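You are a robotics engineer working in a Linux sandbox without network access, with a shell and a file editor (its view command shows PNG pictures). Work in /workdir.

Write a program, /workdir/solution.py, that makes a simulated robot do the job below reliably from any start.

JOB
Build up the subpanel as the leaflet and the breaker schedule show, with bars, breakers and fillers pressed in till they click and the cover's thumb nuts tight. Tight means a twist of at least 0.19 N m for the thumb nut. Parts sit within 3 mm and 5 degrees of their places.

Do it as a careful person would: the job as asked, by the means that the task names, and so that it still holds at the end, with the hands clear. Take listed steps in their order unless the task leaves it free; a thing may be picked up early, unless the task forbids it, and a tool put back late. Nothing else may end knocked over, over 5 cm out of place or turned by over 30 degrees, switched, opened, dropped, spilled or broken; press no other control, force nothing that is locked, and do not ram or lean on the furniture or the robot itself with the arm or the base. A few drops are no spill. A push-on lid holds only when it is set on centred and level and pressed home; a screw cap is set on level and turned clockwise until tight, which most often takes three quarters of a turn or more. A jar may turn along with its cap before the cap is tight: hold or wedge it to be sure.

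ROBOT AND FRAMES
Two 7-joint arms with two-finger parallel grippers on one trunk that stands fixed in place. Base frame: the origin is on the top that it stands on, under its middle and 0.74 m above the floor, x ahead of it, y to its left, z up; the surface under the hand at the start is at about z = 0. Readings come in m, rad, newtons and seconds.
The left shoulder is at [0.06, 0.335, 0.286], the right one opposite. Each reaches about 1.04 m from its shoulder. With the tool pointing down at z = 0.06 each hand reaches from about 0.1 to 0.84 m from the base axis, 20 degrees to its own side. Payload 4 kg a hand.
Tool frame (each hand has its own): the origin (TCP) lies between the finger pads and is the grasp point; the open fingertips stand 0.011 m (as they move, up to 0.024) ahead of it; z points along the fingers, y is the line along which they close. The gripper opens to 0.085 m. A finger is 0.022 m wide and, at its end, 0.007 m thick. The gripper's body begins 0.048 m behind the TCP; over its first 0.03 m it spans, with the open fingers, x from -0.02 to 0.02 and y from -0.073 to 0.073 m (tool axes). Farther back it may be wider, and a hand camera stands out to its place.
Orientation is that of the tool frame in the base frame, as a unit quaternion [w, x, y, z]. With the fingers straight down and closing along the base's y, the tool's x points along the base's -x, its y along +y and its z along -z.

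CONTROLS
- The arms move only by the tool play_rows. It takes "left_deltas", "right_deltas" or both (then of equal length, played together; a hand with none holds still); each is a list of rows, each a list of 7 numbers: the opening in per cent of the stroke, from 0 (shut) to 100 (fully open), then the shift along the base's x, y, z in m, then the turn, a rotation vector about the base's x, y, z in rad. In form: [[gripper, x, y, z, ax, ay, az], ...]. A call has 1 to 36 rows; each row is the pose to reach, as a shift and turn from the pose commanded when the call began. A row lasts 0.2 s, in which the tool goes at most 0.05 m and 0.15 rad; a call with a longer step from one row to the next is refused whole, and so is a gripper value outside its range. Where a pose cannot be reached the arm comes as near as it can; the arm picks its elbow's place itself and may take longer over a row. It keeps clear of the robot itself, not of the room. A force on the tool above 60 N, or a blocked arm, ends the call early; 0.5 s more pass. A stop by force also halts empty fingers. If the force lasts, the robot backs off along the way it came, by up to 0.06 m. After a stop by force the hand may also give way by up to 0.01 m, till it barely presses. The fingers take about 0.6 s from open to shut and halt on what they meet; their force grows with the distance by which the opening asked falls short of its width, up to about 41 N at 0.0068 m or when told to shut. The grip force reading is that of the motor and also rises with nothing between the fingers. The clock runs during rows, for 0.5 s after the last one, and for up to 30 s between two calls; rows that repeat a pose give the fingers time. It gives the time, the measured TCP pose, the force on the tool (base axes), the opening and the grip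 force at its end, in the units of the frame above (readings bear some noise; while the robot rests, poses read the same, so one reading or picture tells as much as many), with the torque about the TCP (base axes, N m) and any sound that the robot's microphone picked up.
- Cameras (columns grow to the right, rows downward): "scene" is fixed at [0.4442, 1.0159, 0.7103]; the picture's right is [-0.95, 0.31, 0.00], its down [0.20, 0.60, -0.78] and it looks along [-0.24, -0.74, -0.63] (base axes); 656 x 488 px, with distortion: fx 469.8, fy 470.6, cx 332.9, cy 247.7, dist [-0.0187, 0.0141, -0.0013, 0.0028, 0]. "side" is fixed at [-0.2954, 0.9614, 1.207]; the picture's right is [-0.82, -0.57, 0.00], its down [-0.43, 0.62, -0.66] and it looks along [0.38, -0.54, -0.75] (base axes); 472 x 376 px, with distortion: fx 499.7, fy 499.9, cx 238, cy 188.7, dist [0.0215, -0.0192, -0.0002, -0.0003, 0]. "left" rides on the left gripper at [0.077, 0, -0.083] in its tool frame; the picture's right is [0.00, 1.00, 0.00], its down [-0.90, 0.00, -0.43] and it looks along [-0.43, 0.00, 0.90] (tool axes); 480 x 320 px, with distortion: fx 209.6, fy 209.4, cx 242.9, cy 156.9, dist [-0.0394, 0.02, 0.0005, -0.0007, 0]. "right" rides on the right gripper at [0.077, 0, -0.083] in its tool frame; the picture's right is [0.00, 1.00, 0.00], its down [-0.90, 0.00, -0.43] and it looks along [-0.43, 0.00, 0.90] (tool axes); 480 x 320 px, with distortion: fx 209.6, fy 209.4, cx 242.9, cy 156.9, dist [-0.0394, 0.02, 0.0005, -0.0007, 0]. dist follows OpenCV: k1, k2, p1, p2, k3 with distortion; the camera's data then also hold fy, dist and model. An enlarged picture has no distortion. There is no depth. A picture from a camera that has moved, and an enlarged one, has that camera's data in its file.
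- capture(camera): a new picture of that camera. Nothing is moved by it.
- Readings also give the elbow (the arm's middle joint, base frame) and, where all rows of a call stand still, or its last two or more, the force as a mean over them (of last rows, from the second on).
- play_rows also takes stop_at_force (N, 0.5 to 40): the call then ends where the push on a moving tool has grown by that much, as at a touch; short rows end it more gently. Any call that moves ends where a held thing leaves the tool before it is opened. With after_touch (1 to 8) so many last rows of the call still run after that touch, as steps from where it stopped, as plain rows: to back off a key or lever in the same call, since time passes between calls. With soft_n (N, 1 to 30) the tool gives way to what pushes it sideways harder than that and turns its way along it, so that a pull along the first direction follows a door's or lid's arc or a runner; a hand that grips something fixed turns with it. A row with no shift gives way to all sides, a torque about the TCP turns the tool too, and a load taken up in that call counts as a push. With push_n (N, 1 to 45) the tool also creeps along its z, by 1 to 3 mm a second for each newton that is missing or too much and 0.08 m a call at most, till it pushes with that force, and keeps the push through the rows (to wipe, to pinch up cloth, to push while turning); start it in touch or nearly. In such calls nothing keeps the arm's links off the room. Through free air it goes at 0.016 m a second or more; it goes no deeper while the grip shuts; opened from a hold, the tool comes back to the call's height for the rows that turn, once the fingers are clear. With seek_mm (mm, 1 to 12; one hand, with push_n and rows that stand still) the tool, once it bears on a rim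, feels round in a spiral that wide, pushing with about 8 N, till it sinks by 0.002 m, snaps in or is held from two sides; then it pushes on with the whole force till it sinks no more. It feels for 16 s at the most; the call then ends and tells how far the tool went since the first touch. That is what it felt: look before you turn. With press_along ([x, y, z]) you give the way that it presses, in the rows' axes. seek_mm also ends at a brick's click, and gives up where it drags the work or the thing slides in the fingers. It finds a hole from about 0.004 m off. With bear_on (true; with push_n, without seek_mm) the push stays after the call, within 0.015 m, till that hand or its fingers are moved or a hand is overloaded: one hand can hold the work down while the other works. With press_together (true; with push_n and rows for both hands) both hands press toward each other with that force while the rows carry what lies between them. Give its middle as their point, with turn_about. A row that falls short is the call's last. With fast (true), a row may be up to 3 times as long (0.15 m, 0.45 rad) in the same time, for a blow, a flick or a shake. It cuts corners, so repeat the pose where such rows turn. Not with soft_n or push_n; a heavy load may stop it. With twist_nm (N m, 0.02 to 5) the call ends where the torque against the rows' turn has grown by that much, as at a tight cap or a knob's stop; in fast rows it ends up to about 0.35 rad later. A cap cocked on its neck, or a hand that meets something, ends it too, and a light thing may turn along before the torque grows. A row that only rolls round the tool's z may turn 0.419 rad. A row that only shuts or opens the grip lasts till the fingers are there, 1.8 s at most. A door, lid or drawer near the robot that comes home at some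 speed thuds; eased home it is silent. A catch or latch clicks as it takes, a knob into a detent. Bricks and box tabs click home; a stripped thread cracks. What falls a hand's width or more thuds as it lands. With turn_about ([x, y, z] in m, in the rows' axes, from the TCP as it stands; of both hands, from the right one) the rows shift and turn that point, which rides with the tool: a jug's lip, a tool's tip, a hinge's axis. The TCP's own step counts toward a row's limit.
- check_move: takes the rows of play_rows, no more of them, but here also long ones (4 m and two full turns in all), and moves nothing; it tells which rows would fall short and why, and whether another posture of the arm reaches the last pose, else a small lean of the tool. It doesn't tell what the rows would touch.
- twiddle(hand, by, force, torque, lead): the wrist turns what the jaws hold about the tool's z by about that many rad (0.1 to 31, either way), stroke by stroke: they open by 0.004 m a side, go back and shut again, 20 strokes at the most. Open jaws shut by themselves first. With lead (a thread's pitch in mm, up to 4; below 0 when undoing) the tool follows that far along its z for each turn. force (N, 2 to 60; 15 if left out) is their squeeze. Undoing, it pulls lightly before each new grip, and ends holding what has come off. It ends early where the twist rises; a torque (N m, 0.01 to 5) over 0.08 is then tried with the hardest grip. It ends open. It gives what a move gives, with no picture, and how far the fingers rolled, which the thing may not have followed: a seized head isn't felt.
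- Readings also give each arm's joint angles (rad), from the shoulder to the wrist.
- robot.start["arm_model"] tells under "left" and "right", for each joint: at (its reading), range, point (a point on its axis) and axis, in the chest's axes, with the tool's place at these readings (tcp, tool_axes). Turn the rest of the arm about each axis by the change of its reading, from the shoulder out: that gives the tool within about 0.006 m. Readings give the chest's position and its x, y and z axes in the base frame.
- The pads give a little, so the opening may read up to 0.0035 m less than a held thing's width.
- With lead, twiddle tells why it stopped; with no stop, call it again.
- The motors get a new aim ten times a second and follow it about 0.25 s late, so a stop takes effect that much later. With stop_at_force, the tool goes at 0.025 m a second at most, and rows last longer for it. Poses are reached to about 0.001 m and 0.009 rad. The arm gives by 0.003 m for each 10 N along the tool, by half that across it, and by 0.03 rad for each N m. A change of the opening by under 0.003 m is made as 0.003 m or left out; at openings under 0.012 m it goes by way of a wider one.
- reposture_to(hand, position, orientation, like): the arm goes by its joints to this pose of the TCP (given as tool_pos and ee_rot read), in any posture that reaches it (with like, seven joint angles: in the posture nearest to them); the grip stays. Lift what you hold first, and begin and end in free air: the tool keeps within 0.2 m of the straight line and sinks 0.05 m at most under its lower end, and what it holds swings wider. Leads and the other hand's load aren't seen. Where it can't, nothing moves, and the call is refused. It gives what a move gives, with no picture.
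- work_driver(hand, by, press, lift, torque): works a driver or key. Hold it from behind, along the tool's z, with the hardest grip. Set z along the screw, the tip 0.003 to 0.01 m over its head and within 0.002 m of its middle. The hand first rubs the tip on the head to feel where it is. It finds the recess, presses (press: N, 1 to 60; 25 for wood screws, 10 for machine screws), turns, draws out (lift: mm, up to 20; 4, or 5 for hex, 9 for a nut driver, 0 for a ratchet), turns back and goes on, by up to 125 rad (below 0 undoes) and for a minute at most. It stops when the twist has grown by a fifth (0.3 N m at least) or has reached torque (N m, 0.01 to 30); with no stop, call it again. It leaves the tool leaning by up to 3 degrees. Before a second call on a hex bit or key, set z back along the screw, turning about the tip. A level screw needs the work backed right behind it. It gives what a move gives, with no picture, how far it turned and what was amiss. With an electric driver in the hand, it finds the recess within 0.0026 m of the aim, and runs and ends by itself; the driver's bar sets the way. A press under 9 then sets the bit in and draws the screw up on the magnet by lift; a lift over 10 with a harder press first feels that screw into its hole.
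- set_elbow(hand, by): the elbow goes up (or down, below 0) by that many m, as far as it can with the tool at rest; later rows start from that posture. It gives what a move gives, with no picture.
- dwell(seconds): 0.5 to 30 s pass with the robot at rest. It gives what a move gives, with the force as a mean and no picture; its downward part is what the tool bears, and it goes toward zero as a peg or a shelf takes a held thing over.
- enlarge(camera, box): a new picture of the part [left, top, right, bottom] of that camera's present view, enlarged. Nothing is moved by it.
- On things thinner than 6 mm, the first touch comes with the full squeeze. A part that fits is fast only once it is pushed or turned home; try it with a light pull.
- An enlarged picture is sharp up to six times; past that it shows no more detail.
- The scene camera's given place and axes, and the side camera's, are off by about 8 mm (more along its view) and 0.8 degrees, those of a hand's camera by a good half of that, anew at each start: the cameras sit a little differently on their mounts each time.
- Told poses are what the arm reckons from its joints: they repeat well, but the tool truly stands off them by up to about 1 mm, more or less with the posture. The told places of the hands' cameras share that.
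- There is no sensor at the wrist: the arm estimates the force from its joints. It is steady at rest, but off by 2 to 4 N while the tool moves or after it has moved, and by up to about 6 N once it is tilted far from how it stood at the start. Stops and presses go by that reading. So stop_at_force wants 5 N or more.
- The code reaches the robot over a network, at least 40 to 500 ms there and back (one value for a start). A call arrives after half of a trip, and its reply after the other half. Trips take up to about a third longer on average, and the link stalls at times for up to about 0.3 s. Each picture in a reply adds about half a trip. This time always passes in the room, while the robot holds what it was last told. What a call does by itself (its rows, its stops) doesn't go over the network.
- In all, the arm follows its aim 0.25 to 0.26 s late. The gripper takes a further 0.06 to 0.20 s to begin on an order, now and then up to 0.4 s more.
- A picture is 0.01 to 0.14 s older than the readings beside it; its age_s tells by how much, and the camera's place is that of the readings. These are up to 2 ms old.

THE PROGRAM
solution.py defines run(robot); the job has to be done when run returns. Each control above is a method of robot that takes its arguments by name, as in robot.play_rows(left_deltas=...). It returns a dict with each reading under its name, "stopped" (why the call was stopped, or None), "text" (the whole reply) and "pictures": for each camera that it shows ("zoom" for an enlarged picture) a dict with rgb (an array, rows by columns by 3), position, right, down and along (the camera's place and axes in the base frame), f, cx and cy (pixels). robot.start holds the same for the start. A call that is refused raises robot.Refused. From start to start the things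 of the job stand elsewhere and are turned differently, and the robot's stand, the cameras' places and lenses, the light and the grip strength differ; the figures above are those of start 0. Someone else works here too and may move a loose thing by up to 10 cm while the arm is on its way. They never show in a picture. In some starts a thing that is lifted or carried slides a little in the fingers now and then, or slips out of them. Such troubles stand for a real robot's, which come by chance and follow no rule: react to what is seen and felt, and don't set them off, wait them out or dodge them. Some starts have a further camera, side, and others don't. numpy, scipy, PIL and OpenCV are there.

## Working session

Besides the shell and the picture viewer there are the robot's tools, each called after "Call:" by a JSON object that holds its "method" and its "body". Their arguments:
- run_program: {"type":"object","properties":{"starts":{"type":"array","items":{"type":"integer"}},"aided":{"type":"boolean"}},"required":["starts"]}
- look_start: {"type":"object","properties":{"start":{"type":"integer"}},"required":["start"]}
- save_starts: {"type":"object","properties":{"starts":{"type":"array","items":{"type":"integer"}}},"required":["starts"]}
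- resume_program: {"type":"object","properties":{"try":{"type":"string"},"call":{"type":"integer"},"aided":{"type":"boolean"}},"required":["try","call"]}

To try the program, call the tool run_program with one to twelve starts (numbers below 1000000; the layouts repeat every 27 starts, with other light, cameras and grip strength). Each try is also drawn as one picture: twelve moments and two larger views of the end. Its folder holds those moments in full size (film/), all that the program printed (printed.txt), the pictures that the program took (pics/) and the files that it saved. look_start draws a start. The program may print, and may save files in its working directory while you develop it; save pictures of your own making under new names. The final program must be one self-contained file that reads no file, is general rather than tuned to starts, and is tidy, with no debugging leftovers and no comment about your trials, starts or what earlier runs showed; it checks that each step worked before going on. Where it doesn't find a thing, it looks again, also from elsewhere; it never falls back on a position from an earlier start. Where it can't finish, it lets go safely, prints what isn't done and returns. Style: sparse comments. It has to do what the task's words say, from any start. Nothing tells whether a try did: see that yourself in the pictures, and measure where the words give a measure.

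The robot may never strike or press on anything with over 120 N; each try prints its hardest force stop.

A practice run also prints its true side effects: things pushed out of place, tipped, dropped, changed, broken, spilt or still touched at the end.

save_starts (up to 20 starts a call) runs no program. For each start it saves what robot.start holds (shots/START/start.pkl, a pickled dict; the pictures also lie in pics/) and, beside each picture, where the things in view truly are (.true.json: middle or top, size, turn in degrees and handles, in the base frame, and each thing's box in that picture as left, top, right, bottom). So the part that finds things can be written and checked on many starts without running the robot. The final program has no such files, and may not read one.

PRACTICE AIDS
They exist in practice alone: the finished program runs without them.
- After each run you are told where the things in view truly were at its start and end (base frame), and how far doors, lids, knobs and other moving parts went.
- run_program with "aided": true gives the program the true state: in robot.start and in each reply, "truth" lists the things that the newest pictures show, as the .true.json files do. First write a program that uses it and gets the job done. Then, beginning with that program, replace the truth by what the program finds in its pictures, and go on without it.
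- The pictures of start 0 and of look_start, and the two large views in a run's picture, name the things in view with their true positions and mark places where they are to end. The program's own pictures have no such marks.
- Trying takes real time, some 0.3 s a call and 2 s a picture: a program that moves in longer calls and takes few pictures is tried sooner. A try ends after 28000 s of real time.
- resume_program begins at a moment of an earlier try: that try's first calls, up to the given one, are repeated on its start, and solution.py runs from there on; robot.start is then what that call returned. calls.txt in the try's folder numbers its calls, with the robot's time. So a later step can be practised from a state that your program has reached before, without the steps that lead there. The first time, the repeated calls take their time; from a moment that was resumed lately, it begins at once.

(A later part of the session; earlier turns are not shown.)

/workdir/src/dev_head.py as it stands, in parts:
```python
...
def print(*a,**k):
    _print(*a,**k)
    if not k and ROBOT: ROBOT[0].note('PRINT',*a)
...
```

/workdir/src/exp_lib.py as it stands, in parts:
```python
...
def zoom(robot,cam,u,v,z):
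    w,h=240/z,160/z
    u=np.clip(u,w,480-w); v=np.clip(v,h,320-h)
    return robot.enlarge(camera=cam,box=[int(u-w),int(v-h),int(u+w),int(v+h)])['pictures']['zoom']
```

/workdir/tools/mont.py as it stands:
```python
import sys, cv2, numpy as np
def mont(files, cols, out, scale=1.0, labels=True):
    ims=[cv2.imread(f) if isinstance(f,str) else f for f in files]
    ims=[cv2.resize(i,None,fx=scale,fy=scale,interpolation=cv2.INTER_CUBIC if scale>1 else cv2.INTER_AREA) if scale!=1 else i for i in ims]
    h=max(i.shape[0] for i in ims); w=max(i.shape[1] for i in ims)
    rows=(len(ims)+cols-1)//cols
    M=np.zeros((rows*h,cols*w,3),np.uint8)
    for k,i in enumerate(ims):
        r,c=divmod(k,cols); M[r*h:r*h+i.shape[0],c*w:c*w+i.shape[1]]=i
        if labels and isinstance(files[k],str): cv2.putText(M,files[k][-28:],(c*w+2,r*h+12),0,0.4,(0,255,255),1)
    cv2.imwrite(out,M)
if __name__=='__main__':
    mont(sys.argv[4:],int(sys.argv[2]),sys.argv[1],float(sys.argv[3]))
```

View /workdir/runs/046_start284/film.png

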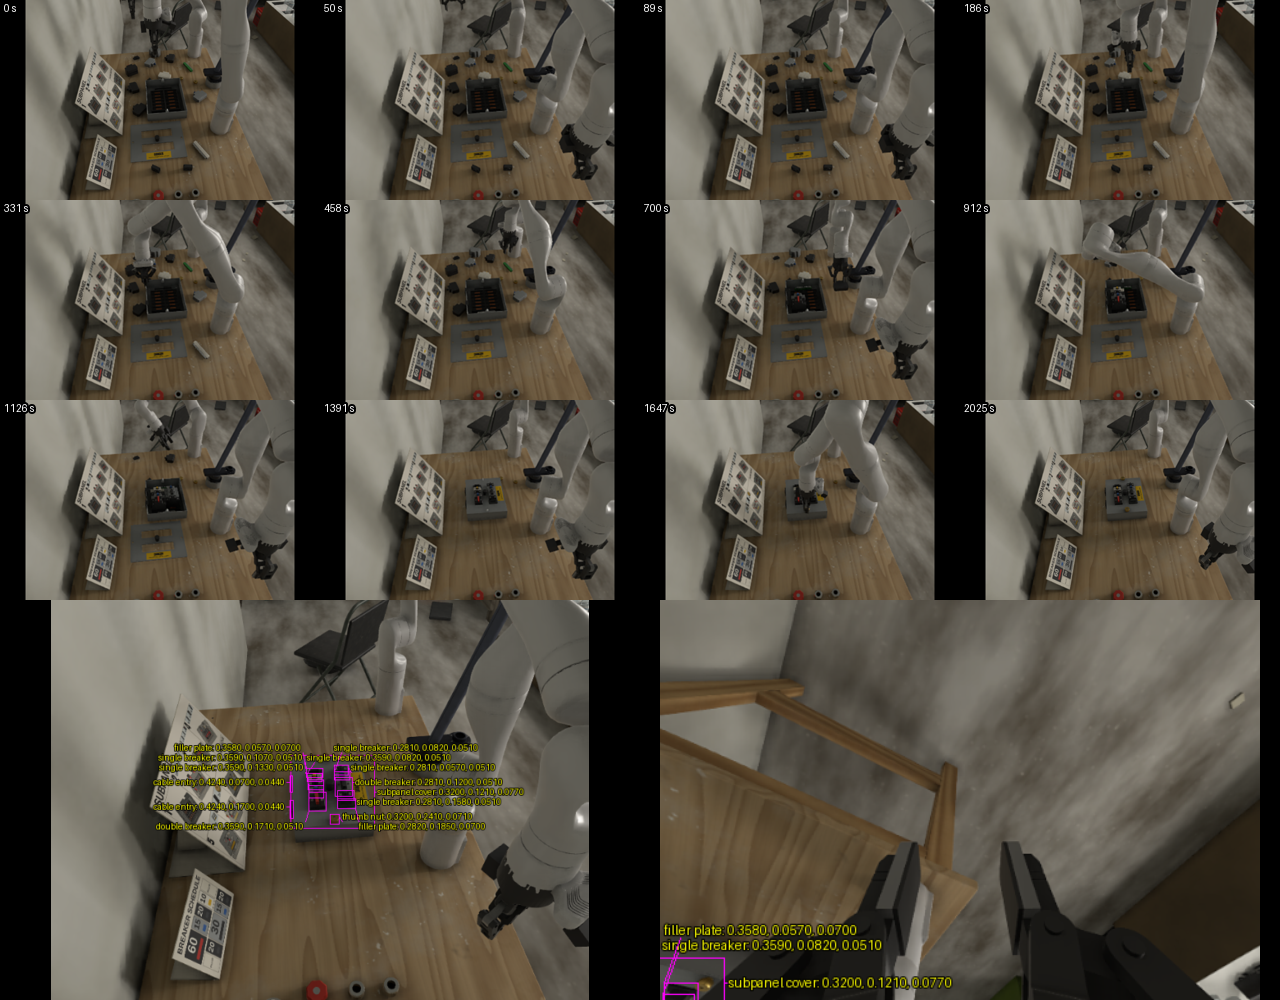

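```bash
cd /workdir; cat runs/046_start284/printed.txt; wc -l runs/046_start284/calls.txt; grep -n -i -E "force|stop" runs/046_start284/calls.txt | head -40; head -5 runs/046_start284/calls.txt; ls runs/046_start284/pics | tail -12
```

```text
Trouble with the 20 A breaker: the fingers missed the 20 A breaker
The subpanel is built up.
820 runs/046_start284/calls.txt
1 0.9 s play_rows
2 1.8 s play_rows
3 2.9 s play_rows
4 7.8 s reposture_to
5 8.7 s play_rows
816_zoom.json
816_zoom.png
817_zoom.json
817_zoom.png
847_zoom.json
847_zoom.png
850_zoom.json
850_zoom.png
857_zoom.json
857_zoom.png
858_zoom.json
858_zoom.png
```

```bash
cd /workdir; for d in runs/046_start*; do echo $d $(ls $d/pics/*.png | sort -V | tail -4 | xargs -n1 basename) $(ls $d/film | tail -1); done
python3 - <<'E'
import glob,sys,re,cv2
sys.path.insert(0,'tools')
from mont import mont
ims=[]
for d in sorted(glob.glob('runs/046_start*')):
    f=sorted(glob.glob(d+'/film/*.png'))[-1]
    im=cv2.imread(f); print(d,im.shape)
    cv2.putText(im,d[-3:],(4,20),0,0.7,(0,255,255),2)
    ims.append(im)
mont(ims,4,'/tmp/end046.png',0.7)
E
grep -n "def final\|def check\|def inspect\|def run" solution.py
```

```text
runs/046_start262 847_zoom.png 850_zoom.png 857_zoom.png 858_zoom.png 11_1840s.png
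runs/046_start263 707_zoom.png 713_zoom.png 724_zoom.png 725_zoom.png 11_1644s.png
runs/046_start266 869_zoom.png 876_zoom.png 883_zoom.png 884_zoom.png 11_2126s.png
runs/046_start270 713_zoom.png 716_zoom.png 723_zoom.png 724_zoom.png 11_1680s.png
runs/046_start273 1207_zoom.png 1210_zoom.png 1218_zoom.png 1219_zoom.png 11_3088s.png
runs/046_start275 927_zoom.png 935_zoom.png 942_zoom.png 943_zoom.png 11_2220s.png
runs/046_start276 889_zoom.png 892_zoom.png 899_zoom.png 900_zoom.png 11_2085s.png
runs/046_start281 882_zoom.png 885_zoom.png 892_zoom.png 893_zoom.png 11_2092s.png
runs/046_start284 847_zoom.png 850_zoom.png 857_zoom.png 858_zoom.png 11_2025s.png
runs/046_start287 769_zoom.png 776_zoom.png 783_zoom.png 784_zoom.png 11_1788s.png
runs/046_start288 815_zoom.png 827_zoom.png 837_zoom.png 838_zoom.png 11_2179s.png
runs/046_start291 822_zoom.png 825_zoom.png 832_zoom.png 833_zoom.png 11_2027s.png
runs/046_start262 (400, 640, 3)
runs/046_start263 (400, 640, 3)
runs/046_start266 (400, 640, 3)
runs/046_start270 (400, 640, 3)
runs/046_start273 (400, 640, 3)
runs/046_start275 (400, 640, 3)
runs/046_start276 (400, 640, 3)
runs/046_start281 (400, 640, 3)
runs/046_start284 (400, 640, 3)
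runs/046_start287 (400, 640, 3)
runs/046_start288 (400, 640, 3)
runs/046_start291 (400, 640, 3)
2078:    def inspect(self, arm, part, goal):
2171:def run(robot):
```

```bash
cd /workdir; python3 - <<'E'
import glob,sys,re,cv2,os
sys.path.insert(0,'tools')
from mont import mont
for k in (1,2):
    ims=[]
    for d in sorted(glob.glob('runs/046_start*')):
        fs=sorted(glob.glob(d+'/pics/*.png'),key=lambda f:int(os.path.basename(f).split('_')[0]))
        im=cv2.imread(fs[-k]); 
        s=420/im.shape[1]; im=cv2.resize(im,None,fx=s,fy=s,interpolation=cv2.INTER_AREA)
        cv2.putText(im,d[-3:],(4,20),0,0.7,(0,255,255),2)
        ims.append(im)
    mont(ims,4,f'/tmp/last{k}.png',1.0)
E
sed -n 2060,2185p solution.py
```

```text
                break
        else:
            raise Trouble(f'the {part.name} does not go into its seat')
        if part.kind == 'nut':
            fast = self.screw_on(arm)
            self.rise(arm)
        else:
            self.let_go(arm)
            self.rise(arm)
            fast = part.kind in PRESSES or self.inspect(arm, part, goal)
        self.table.built = built.joined(part.shape, goal)
        if not (fast and self.secure(part, goal)):
            self.table.built = built
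            raise Trouble(f'the {part.name} is not fast in its seat', apply(arm.box, goal[:3, 3]))
        self.latched += [(part, goal)] * (part.kind in PRESSES)
        self.needed[part.name] -= 1
        self.sounds.clear()

    def inspect(self, arm, part, goal):
        """Whether the part is seen in its seat."""
        T, blockers = arm.box @ goal, [(self.table.built, arm.box)]
        view = arm.close_up(part.shape, T, 0.02)
        found = refit(part.shape, by_label(part.kind, T, [view], blockers), view, (0.001,) * 3 + (0.01,) * 3,
                      (0.005,) * 3 + (0.1,) * 3, 0.008, blockers)
        return found.support > 0.4 and np.abs(apply(found.pose - T, part.shape.corners)).max() < 0.004

    def choose(self, name, seat):
        """The part to move next with its planner, what to do and how; a neighbour in the way goes first."""
        parts = sorted((part for part in self.table.parts if part.name == name),
                       key=lambda part: np.linalg.norm(part.centre - self.table.box[:3, 3]) - (part.pose[2, 2] > 0.97)
                       - 2 * (part.score < SURE))
        for part in parts:
            planner = Planner(self, part, seat)
            way = planner.next_move(part.pose)
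            if way:
                return part, planner, *way
        for part in parts:
            jam = part.centre if Planner(self, part, seat).seatings else apply(self.table.box, seat[:3, 3])
            others = sorted((other for other in self.table.parts if other is not part and other.kind != 'cover'
                             and np.linalg.norm(other.centre - jam) < 0.25),
                            key=lambda other: np.linalg.norm(other.centre - jam))[:5]
            if others and Planner(self, part, seat, others).next_move(part.pose):
                count = next(k for k in range(1, 6) if Planner(self, part, seat, others[:k]).next_move(part.pose))
                for other in others[:count][::-1]:
                    planner = Planner(self, other)
                    way = planner.set_aside(other.pose, lambda T: np.linalg.norm(T[:3, 3] - jam) > 0.25)
                    if way:
                        return other, planner, *way
        if not parts:
            raise Trouble(f'no {name} is seen')
        self.table.forget(parts[0])
        raise Trouble(f'there is no way to take the {name}', parts[0].centre)

    def bring(self, name, seat):
        """Moves a part of that name until it is fast in the seat."""
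        for _ in range(9):
            part, planner, action, move = self.choose(name, seat)
            if action == 'drag':
                self.drag(move.arm, part, move.grasp, move.goal)
                continue
            if action == 'seat' and part.kind == 'cover':
                self.backdrops.pop('cover', None)
                self.reach(move.arm, move.goal @ move.grasp.tool, 0.045)
                self.look_at_box(move.arm)
            self.pick(move.arm, part, move.grasp)
            if action == 'pass':
                _, meeting, grasp = planner.meeting(move.arm, move.grasp)
                self.hand_over(move.arm, meeting, grasp)
                action, move = planner.after_pass(self.other(move.arm), grasp)
            if action == 'seat':
                self.seat(move.arm, inverse(self.table.box) @ move.goal)
                return
            self.set_down(move.arm, move.goal)
        raise Trouble(f'the {name} does not get nearer to its seat')

    def free_hands(self):
        for arm, _ in itertools.product(self.arms, range(3)):
            try:
                if arm.load:
                    self.put_down(arm)
            except Trouble as trouble:
                print('Trouble:', trouble)

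    def find_again(self, name, place, attempt):
        """Looks around place, in the box, on the cover, at what is new on the table, and last over all of it."""
        searches = [lambda: self.search_on('box'), lambda: self.search_on('cover'),
                    lambda: self.take_stock(self.survey(attempt + 2)), self.search_oddities]
        if place is not None:
            self.look_around(place)
            searches[2:2] = self.search_oddities, lambda: self.search(self.arm_for(place), place * (1, 1, 0), 0.1)
        for search in searches:
            if self.missing()[name]:
                search()

    def install(self, name, place):
        """One step of the leaflet, tried again after each trouble unless the same one keeps coming."""
        seat, troubles, look_at = pose(p=np.array(place) * MM), Counter(), None
        self.remember('box', BOX, self.table.box)
        while troubles.total() < 20 and max(troubles.values(), default=0) < 7:
            try:
                self.find_again(name, look_at, troubles.total())
                self.bring(name, seat)
                return True
            except Trouble as trouble:
                print(f'Trouble with the {name}:', trouble)
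                troubles[str(trouble)] += 1
                look_at = trouble.place
                self.free_hands()
        return False


def run(robot):
    builder, open_steps = Builder(robot), list(STEPS)
    try:
        builder.get_bearings()
        while open_steps and builder.install(*open_steps[0]):
            open_steps.pop(0)
    except Trouble as trouble:
        print('Trouble:', trouble)
    builder.free_hands()
    for arm in builder.arms * 2:
        try:
            builder.park(arm)
        except Trouble as trouble:
            print('Trouble:', trouble)
    print('Not done: ' + ', '.join(name for name, _ in open_steps) if open_steps else 'The subpanel is built up.')
```

View /tmp/last1.png

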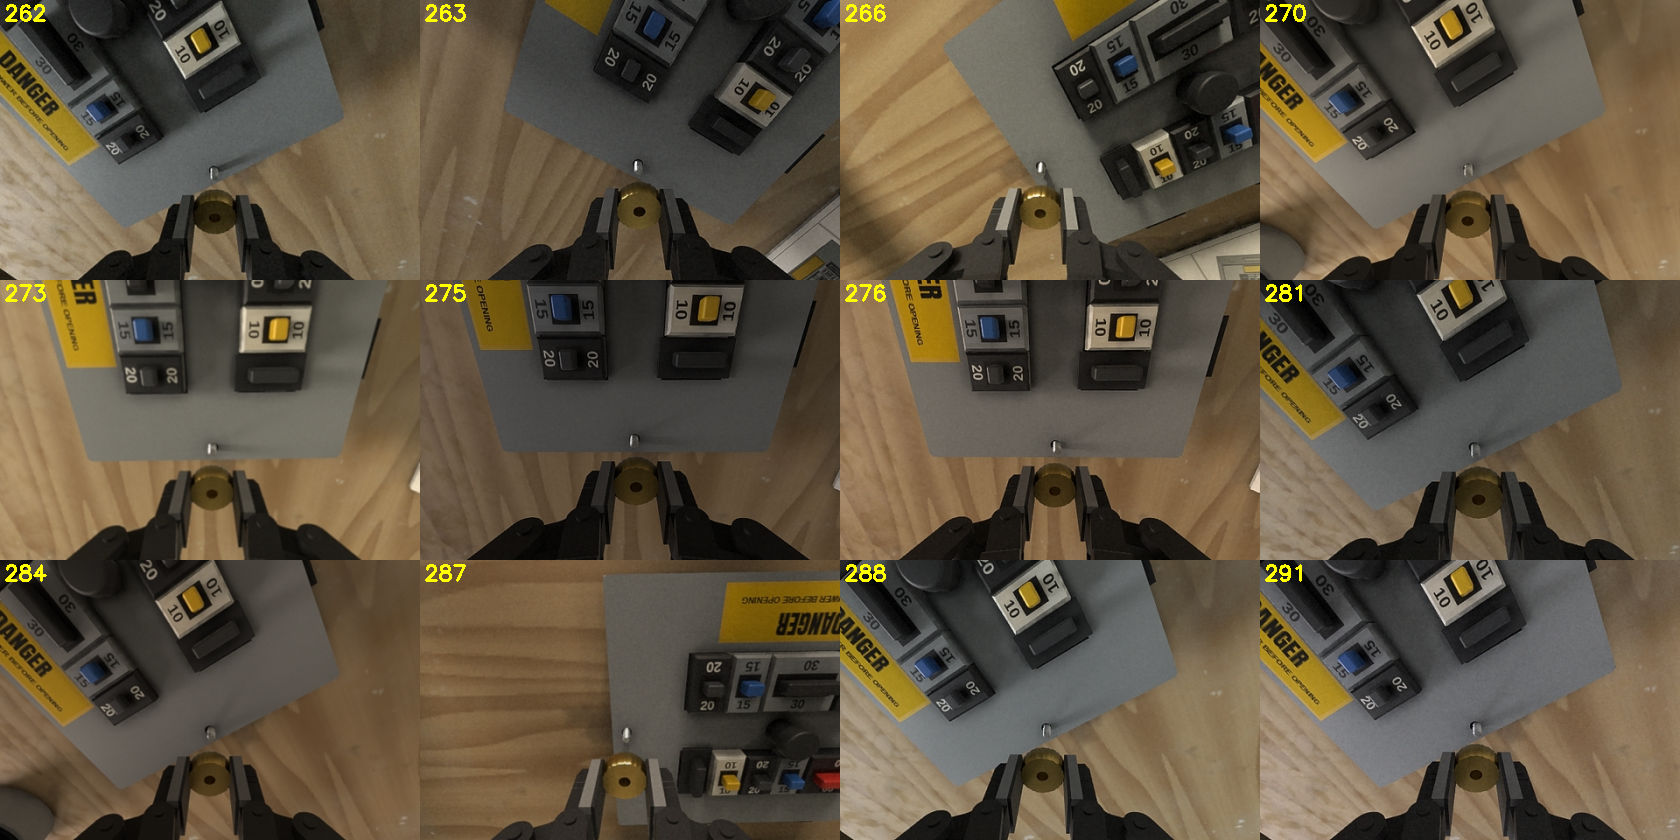

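View /tmp/end046.png

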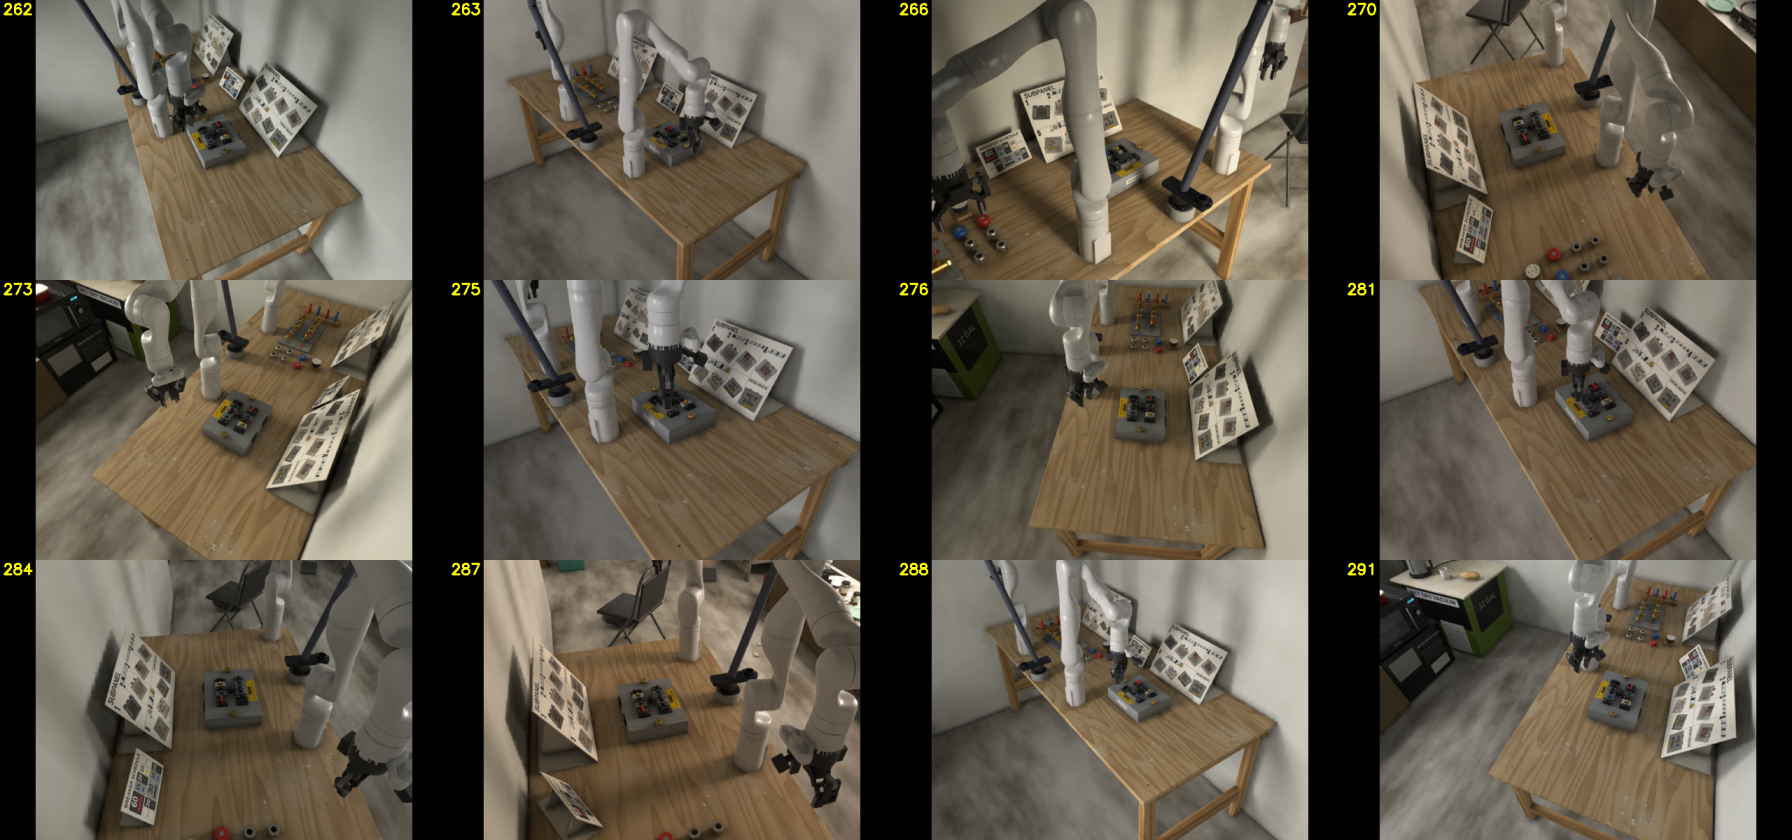

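```bash
cd /workdir; python3 - <<'E'
import glob,sys,re,cv2,os
sys.path.insert(0,'tools')
from mont import mont
C={262:(218,140),263:(672-448,142),266:(1118-896,165),270:(1532-1344,130),273:(236,420-280),275:(672-448,412-280),276:(1142-896,412-280),281:(1594-1344,410-280),284:(232,695-560),287:(652-448,705-560),288:(1138-896,695-560),291:(1620-1344,700-560)}
ims=[]
for s,(x,y) in C.items():
    im=cv2.imread(sorted(glob.glob(f'runs/046_start{s}/film/*.png'))[-1])
    x,y=int(x/0.7),int(y/0.7)
    c=im[y-60:y+60,x-70:x+70]
    c=cv2.convertScaleAbs(cv2.resize(c,None,fx=3,fy=3,interpolation=cv2.INTER_CUBIC),alpha=1.5)
    cv2.putText(c,str(s),(4,20),0,0.7,(0,255,255),2); ims.append(c)
mont(ims,4,'/tmp/endz.png',1.0)
E
grep -n -A32 "def screw_on" solution.py; for d in runs/046_start*; do echo $d $(grep -c twiddle $d/calls.txt) $(grep twiddle $d/calls.txt | awk '{printf "%s@%s ",$1,$2}'); done
```

```text
2026:    def screw_on(self, arm):
2027-        """Turns the nut that stands on its stud till it is tight; one that does not run down is taken off again."""
2028-        load, arm.load, start, turned = arm.load, None, arm.tool, 0
2029-        # A leaning hand rolls askew to the nut, so it takes short strokes.
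2030-        leaning = start[2, 2] > -0.999
2031-        for _ in range(100 if leaning else 7):
2032-            reply = arm.call('twiddle', hand=arm.name, by=0.7 if leaning else 30, lead=THREAD, torque=TIGHT)
2033-            turned += reply['fingers rolled']
2034-            arm.set_grip(load.width + PLAY)
2035-            if 'twist' in str(reply['stopped']) and 20 < turned < 60:
2036-                return True
2037-            if 'twist' in str(reply['stopped']) or 'hard' in str(reply['stopped']) or turned > 60:
2038-                break
2039-            tool = shifted(start, -turned / (2 * np.pi) * THREAD * MM * Z)
2040-            if leaning:
2041-                self.feel(arm, [tool @ pose(turn(-0.35 * Z))], 0.02)
2042-            else:
2043-                self.rise(arm, 0.045)
2044-                self.reach(arm, tool, 0.045)
2045-                self.feel(arm, [tool])
2046-        for _ in range(4):
2047-            reply = arm.call('twiddle', hand=arm.name, by=-30, lead=-THREAD)
2048-            if abs(arm.opening - load.width) < 0.0045:
2049-                arm.load, arm.grip = load._replace(origin=None), 0
2050-                break
2051-            if reply['stopped']:
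2052-                break
2053-        return False
2054-
2055-    def seat(self, arm, goal):
2056-        """Puts the held part into its seat and makes it fast; goal is that pose in the box."""
2057-        part, built = arm.load.part, self.table.built
2058-        for attempt in range(3):
runs/046_start262 6 764@1471.9 772@1559.0 780@1603.9 800@1703.3 808@1789.9 816@1834.8
runs/046_start263 6 629@1274.9 636@1353.0 644@1391.2 670@1506.9 678@1595.1 686@1633.2
runs/046_start266 6 779@1735.9 787@1824.3 795@1863.3 822@1979.8 830@2067.5 838@2113.7
runs/046_start270 6 631@1311.2 639@1397.0 647@1435.4 670@1539.9 678@1626.8 686@1672.4
runs/046_start273 6 1114@2718.1 1121@2797.9 1128@2831.2 1152@2945.8 1160@3035.1 1168@3082.5
runs/046_start275 6 810@1778.9 817@1858.7 824@1890.1 883@2077.9 891@2167.9 899@2214.6
runs/046_start276 6 805@1716.5 813@1806.1 821@1845.7 841@1944.8 849@2033.8 857@2080.3
runs/046_start281 6 794@1713.4 802@1805.0 810@1856.2 832@1959.4 840@2047.1 848@2085.9
runs/046_start284 6 762@1647.3 770@1735.0 778@1774.9 801@1883.9 809@1971.3 817@2017.9
runs/046_start287 6 684@1430.4 692@1516.9 700@1554.7 727@1670.8 734@1750.4 741@1780.4
runs/046_start288 6 716@1738.9 724@1831.0 732@1871.9 779@2041.0 787@2130.7 795@2172.0
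runs/046_start291 6 739@1657.9 747@1747.4 755@1787.7 775@1893.1 783@1981.7 791@2021.3
```

View /tmp/endz.png

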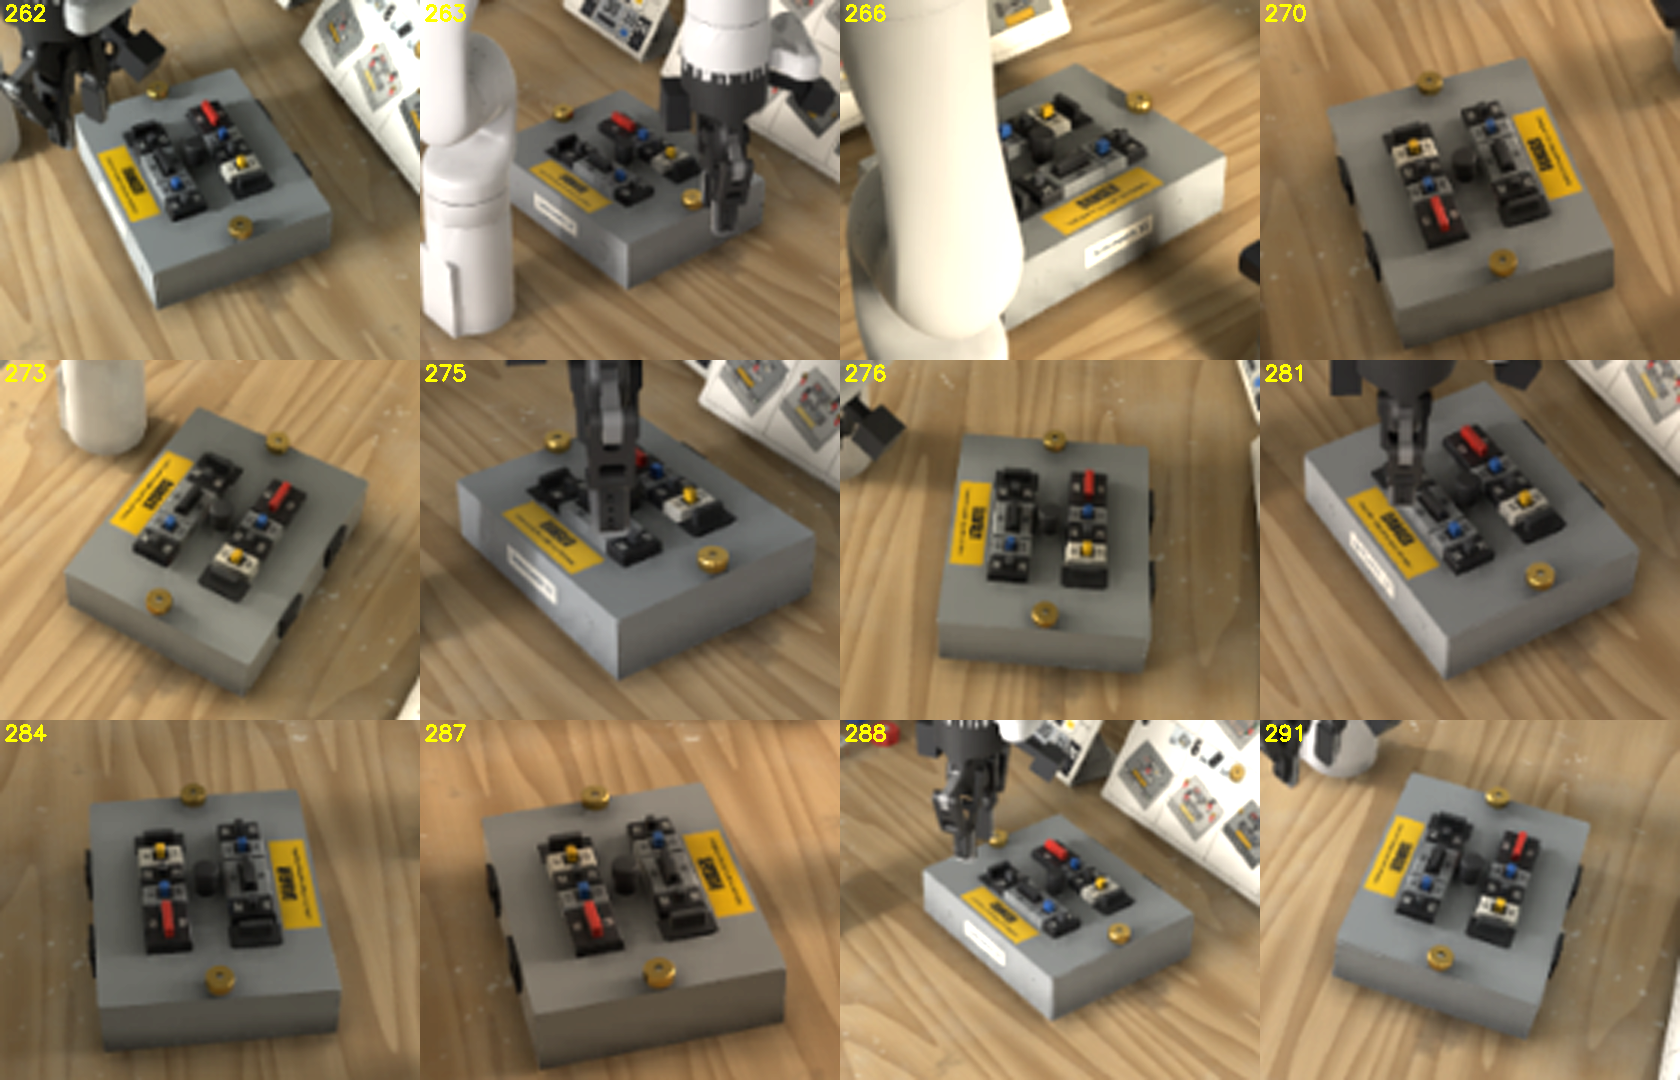

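```bash
cd /workdir; grep -n "^TIGHT\|TIGHT =\|TIGHT," solution.py; ls runs/046_start266/pics/*.png | sort -V | tail -14 | xargs -n1 basename | tr '\n' ' '; echo
python3 - <<'E'
import glob,sys,re,cv2,os
sys.path.insert(0,'tools')
from mont import mont
fs=sorted(glob.glob('runs/046_start266/pics/*.png'),key=lambda f:int(os.path.basename(f).split('_')[0]))[-9:]
ims=[]
for f in fs:
    im=cv2.imread(f); s=500/im.shape[1]; im=cv2.resize(im,None,fx=s,fy=s,interpolation=cv2.INTER_AREA)
    cv2.putText(im,os.path.basename(f),(4,20),0,0.6,(0,255,255),2); ims.append(im)
mont(ims,3,'/tmp/n266.png',1.0)
E
awk '{printf "%s:%s:%s ", $1,$2,substr($4,1,4)}' runs/046_start284/calls.txt | cut -c1-200; echo; ls runs/046_start284/pics/*.png | sort -V | xargs -n1 basename | tr '\n' ' ' | cut -c1-3500
```

```text
1951:TIGHT, THREAD = 0.36, 1.0
789_zoom.png 793_zoom.png 800_zoom.png 810_zoom.png 817_zoom.png 818_zoom.png 827_zoom.png 830_zoom.png 837_zoom.png 838_zoom.png 869_zoom.png 876_zoom.png 883_zoom.png 884_zoom.png 
1:0.9:play 2:1.8:play 3:2.9:play 4:7.8:repo 5:8.7:play 6:11.8:play 7:12.0:enla 8:13.7:play 9:13.9:enla 10:17.3:play 11:17.5:enla 12:19.2:play 13:19.4:enla 14:25.7:play 15:25.9:enla 16:28.5:play 17:28.

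000_left.png 000_right.png 000_scene.png 000_side.png 008_zoom.png 011_zoom.png 013_zoom.png 016_zoom.png 019_zoom.png 021_zoom.png 023_zoom.png 026_zoom.png 030_zoom.png 033_zoom.png 036_zoom.png 038_zoom.png 043_zoom.png 045_zoom.png 048_zoom.png 050_zoom.png 053_zoom.png 055_zoom.png 057_zoom.png 060_zoom.png 066_zoom.png 068_zoom.png 072_zoom.png 075_zoom.png 077_zoom.png 079_zoom.png 082_zoom.png 084_zoom.png 086_zoom.png 089_zoom.png 091_zoom.png 094_zoom.png 098_zoom.png 100_zoom.png 103_zoom.png 105_zoom.png 111_zoom.png 113_zoom.png 116_zoom.png 118_zoom.png 121_zoom.png 133_zoom.png 134_zoom.png 142_zoom.png 149_zoom.png 157_zoom.png 164_zoom.png 165_zoom.png 173_zoom.png 180_zoom.png 188_zoom.png 199_zoom.png 201_zoom.png 211_zoom.png 212_zoom.png 223_zoom.png 227_zoom.png 235_zoom.png 237_zoom.png 247_zoom.png 248_zoom.png 261_zoom.png 264_zoom.png 272_zoom.png 280_zoom.png 288_zoom.png 289_zoom.png 298_zoom.png 301_zoom.png 309_zoom.png 318_zoom.png 326_zoom.png 327_zoom.png 340_zoom.png 347_zoom.png 356_zoom.png 365_zoom.png 376_zoom.png 384_zoom.png 394_zoom.png 395_zoom.png 405_zoom.png 408_zoom.png 415_zoom.png 424_zoom.png 431_zoom.png 432_zoom.png 442_zoom.png 445_zoom.png 452_zoom.png 460_zoom.png 467_zoom.png 476_zoom.png 483_zoom.png 484_zoom.png 494_zoom.png 501_zoom.png 508_zoom.png 516_zoom.png 524_zoom.png 525_zoom.png 534_zoom.png 538_zoom.png 545_zoom.png 554_zoom.png 561_zoom.png 562_zoom.png 571_zoom.png 579_zoom.png 587_zoom.png 589_zoom.png 592_zoom.png 599_zoom.png 607_zoom.png 615_zoom.png 616_zoom.png 625_zoom.png 629_zoom.png 632_zoom.png 639_zoom.png 646_zoom.png 652_zoom.png 655_zoom.png 662_zoom.png 670_zoom.png 680_zoom.png 681_zoom.png 691_zoom.png 695_zoom.png 702_zoom.png 703_zoom.png 718_zoom.png 727_zoom.png 736_zoom.png 745_zoom.png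 754_zoom.png 764_zoom.png 773_zoom.png 782_zoom.png 791_zoom.png 803_zoom.png 806_zoom.png 816_zoom.png 817_zoom.png 847_zoom.png 850_zoom.png 857_zoom.png 858_zoom.png 
```

View /tmp/n266.png

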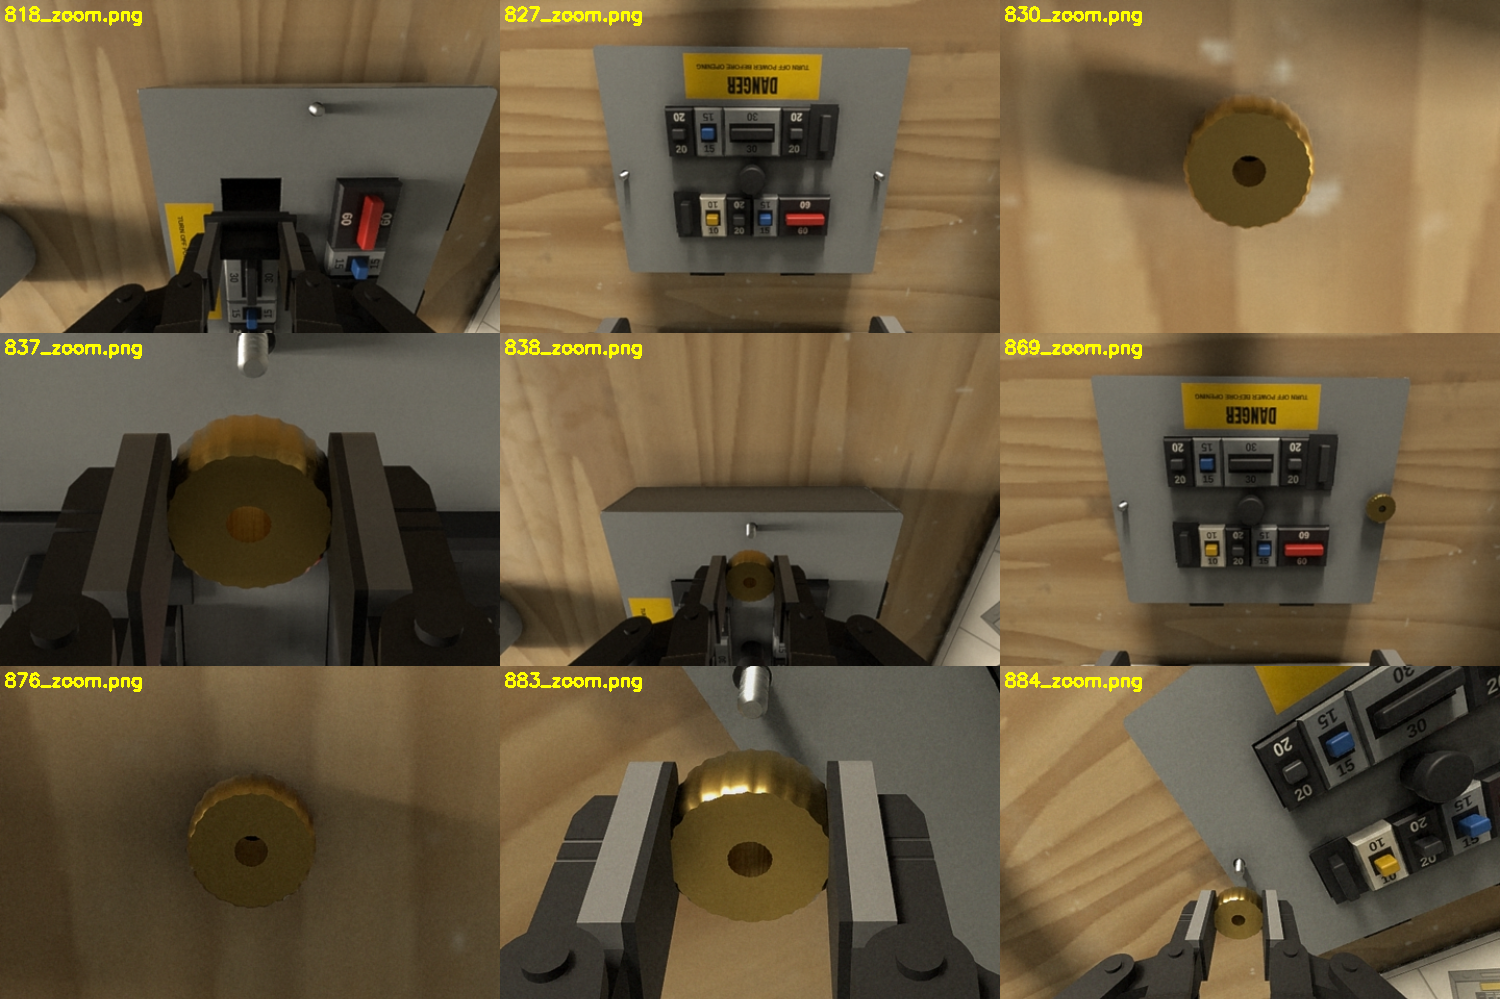

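```bash
cd /workdir; python3 - <<'E'
import glob,sys,re,cv2,os
sys.path.insert(0,'tools')
from mont import mont
fs=sorted(glob.glob('runs/046_start284/pics/*zoom.png'),key=lambda f:int(os.path.basename(f).split('_')[0]))
fs=[f for f in fs if 560<=int(os.path.basename(f).split('_')[0])<=703]
ims=[]
for f in fs:
    im=cv2.imread(f); s=300/im.shape[1]; im=cv2.resize(im,None,fx=s,fy=s,interpolation=cv2.INTER_AREA)
    cv2.putText(im,os.path.basename(f)[:3],(4,20),0,0.6,(0,255,255),2); ims.append(im)
mont(ims,6,'/tmp/n284.png',1.0)
E
md5sum solution.py runs/046_start284/solution.py
```

```text
efa4bd3165714a33c4ef46574c20a69b  solution.py
efa4bd3165714a33c4ef46574c20a69b  runs/046_start284/solution.py
```

View /tmp/n284.png

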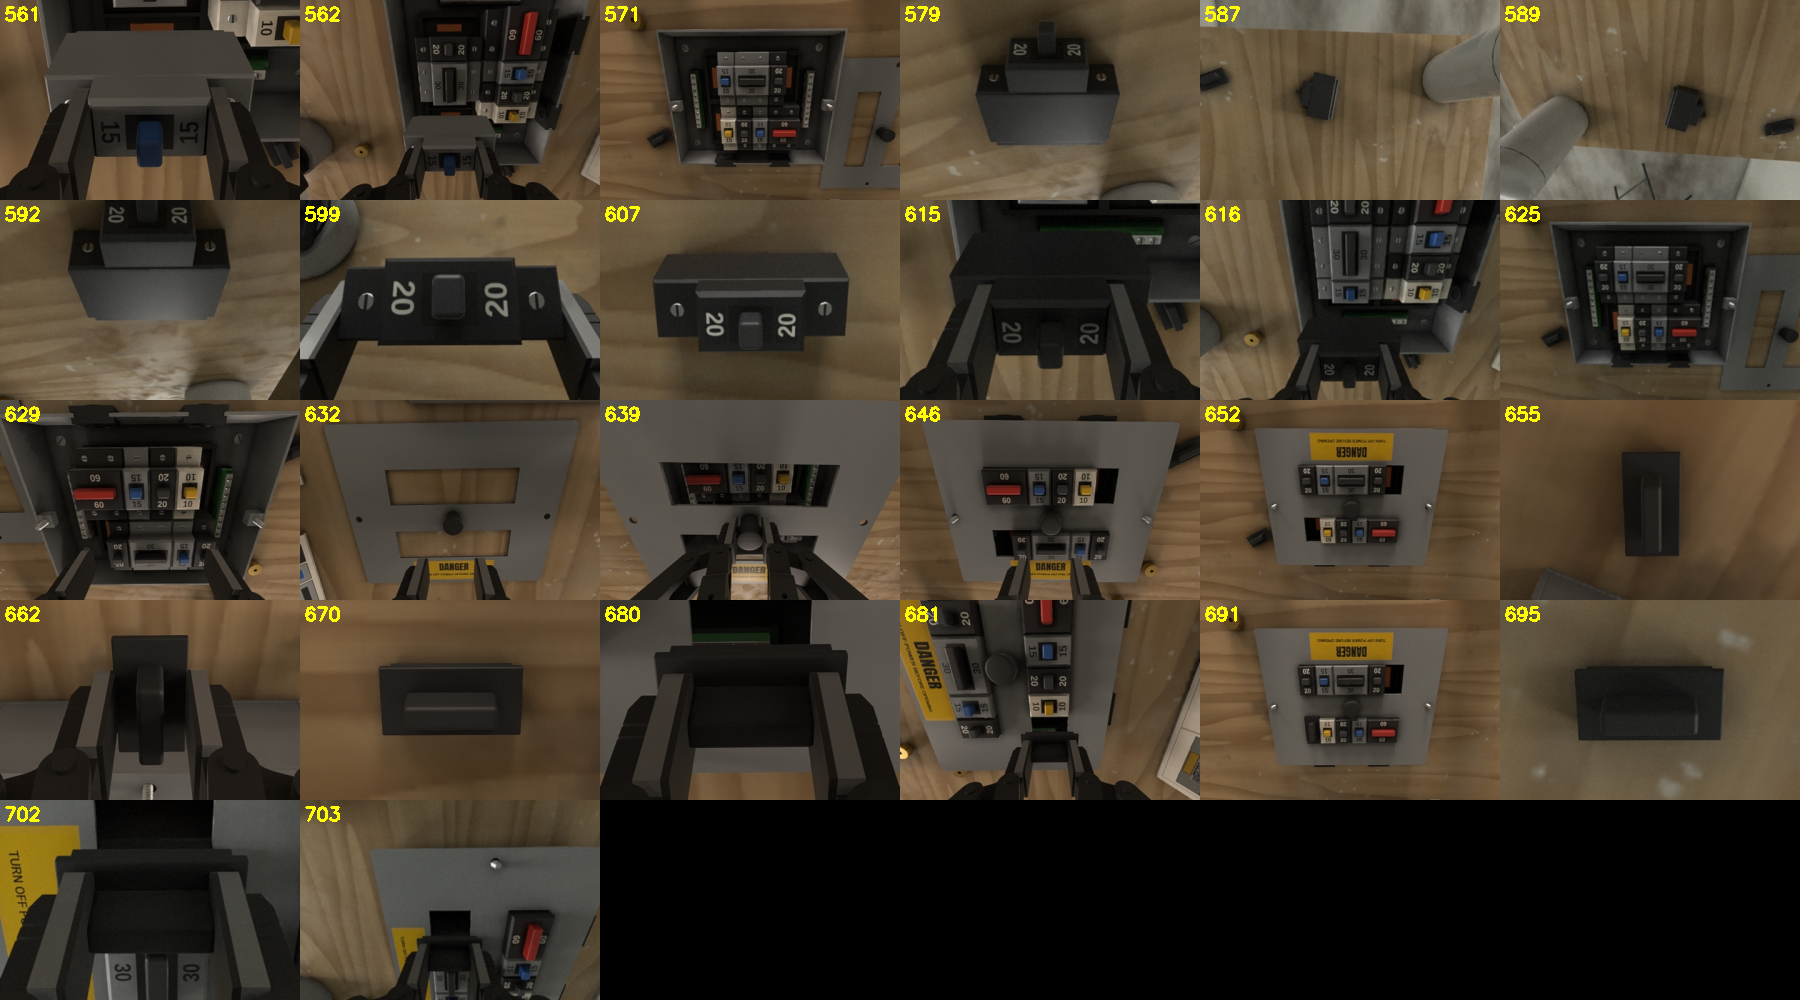

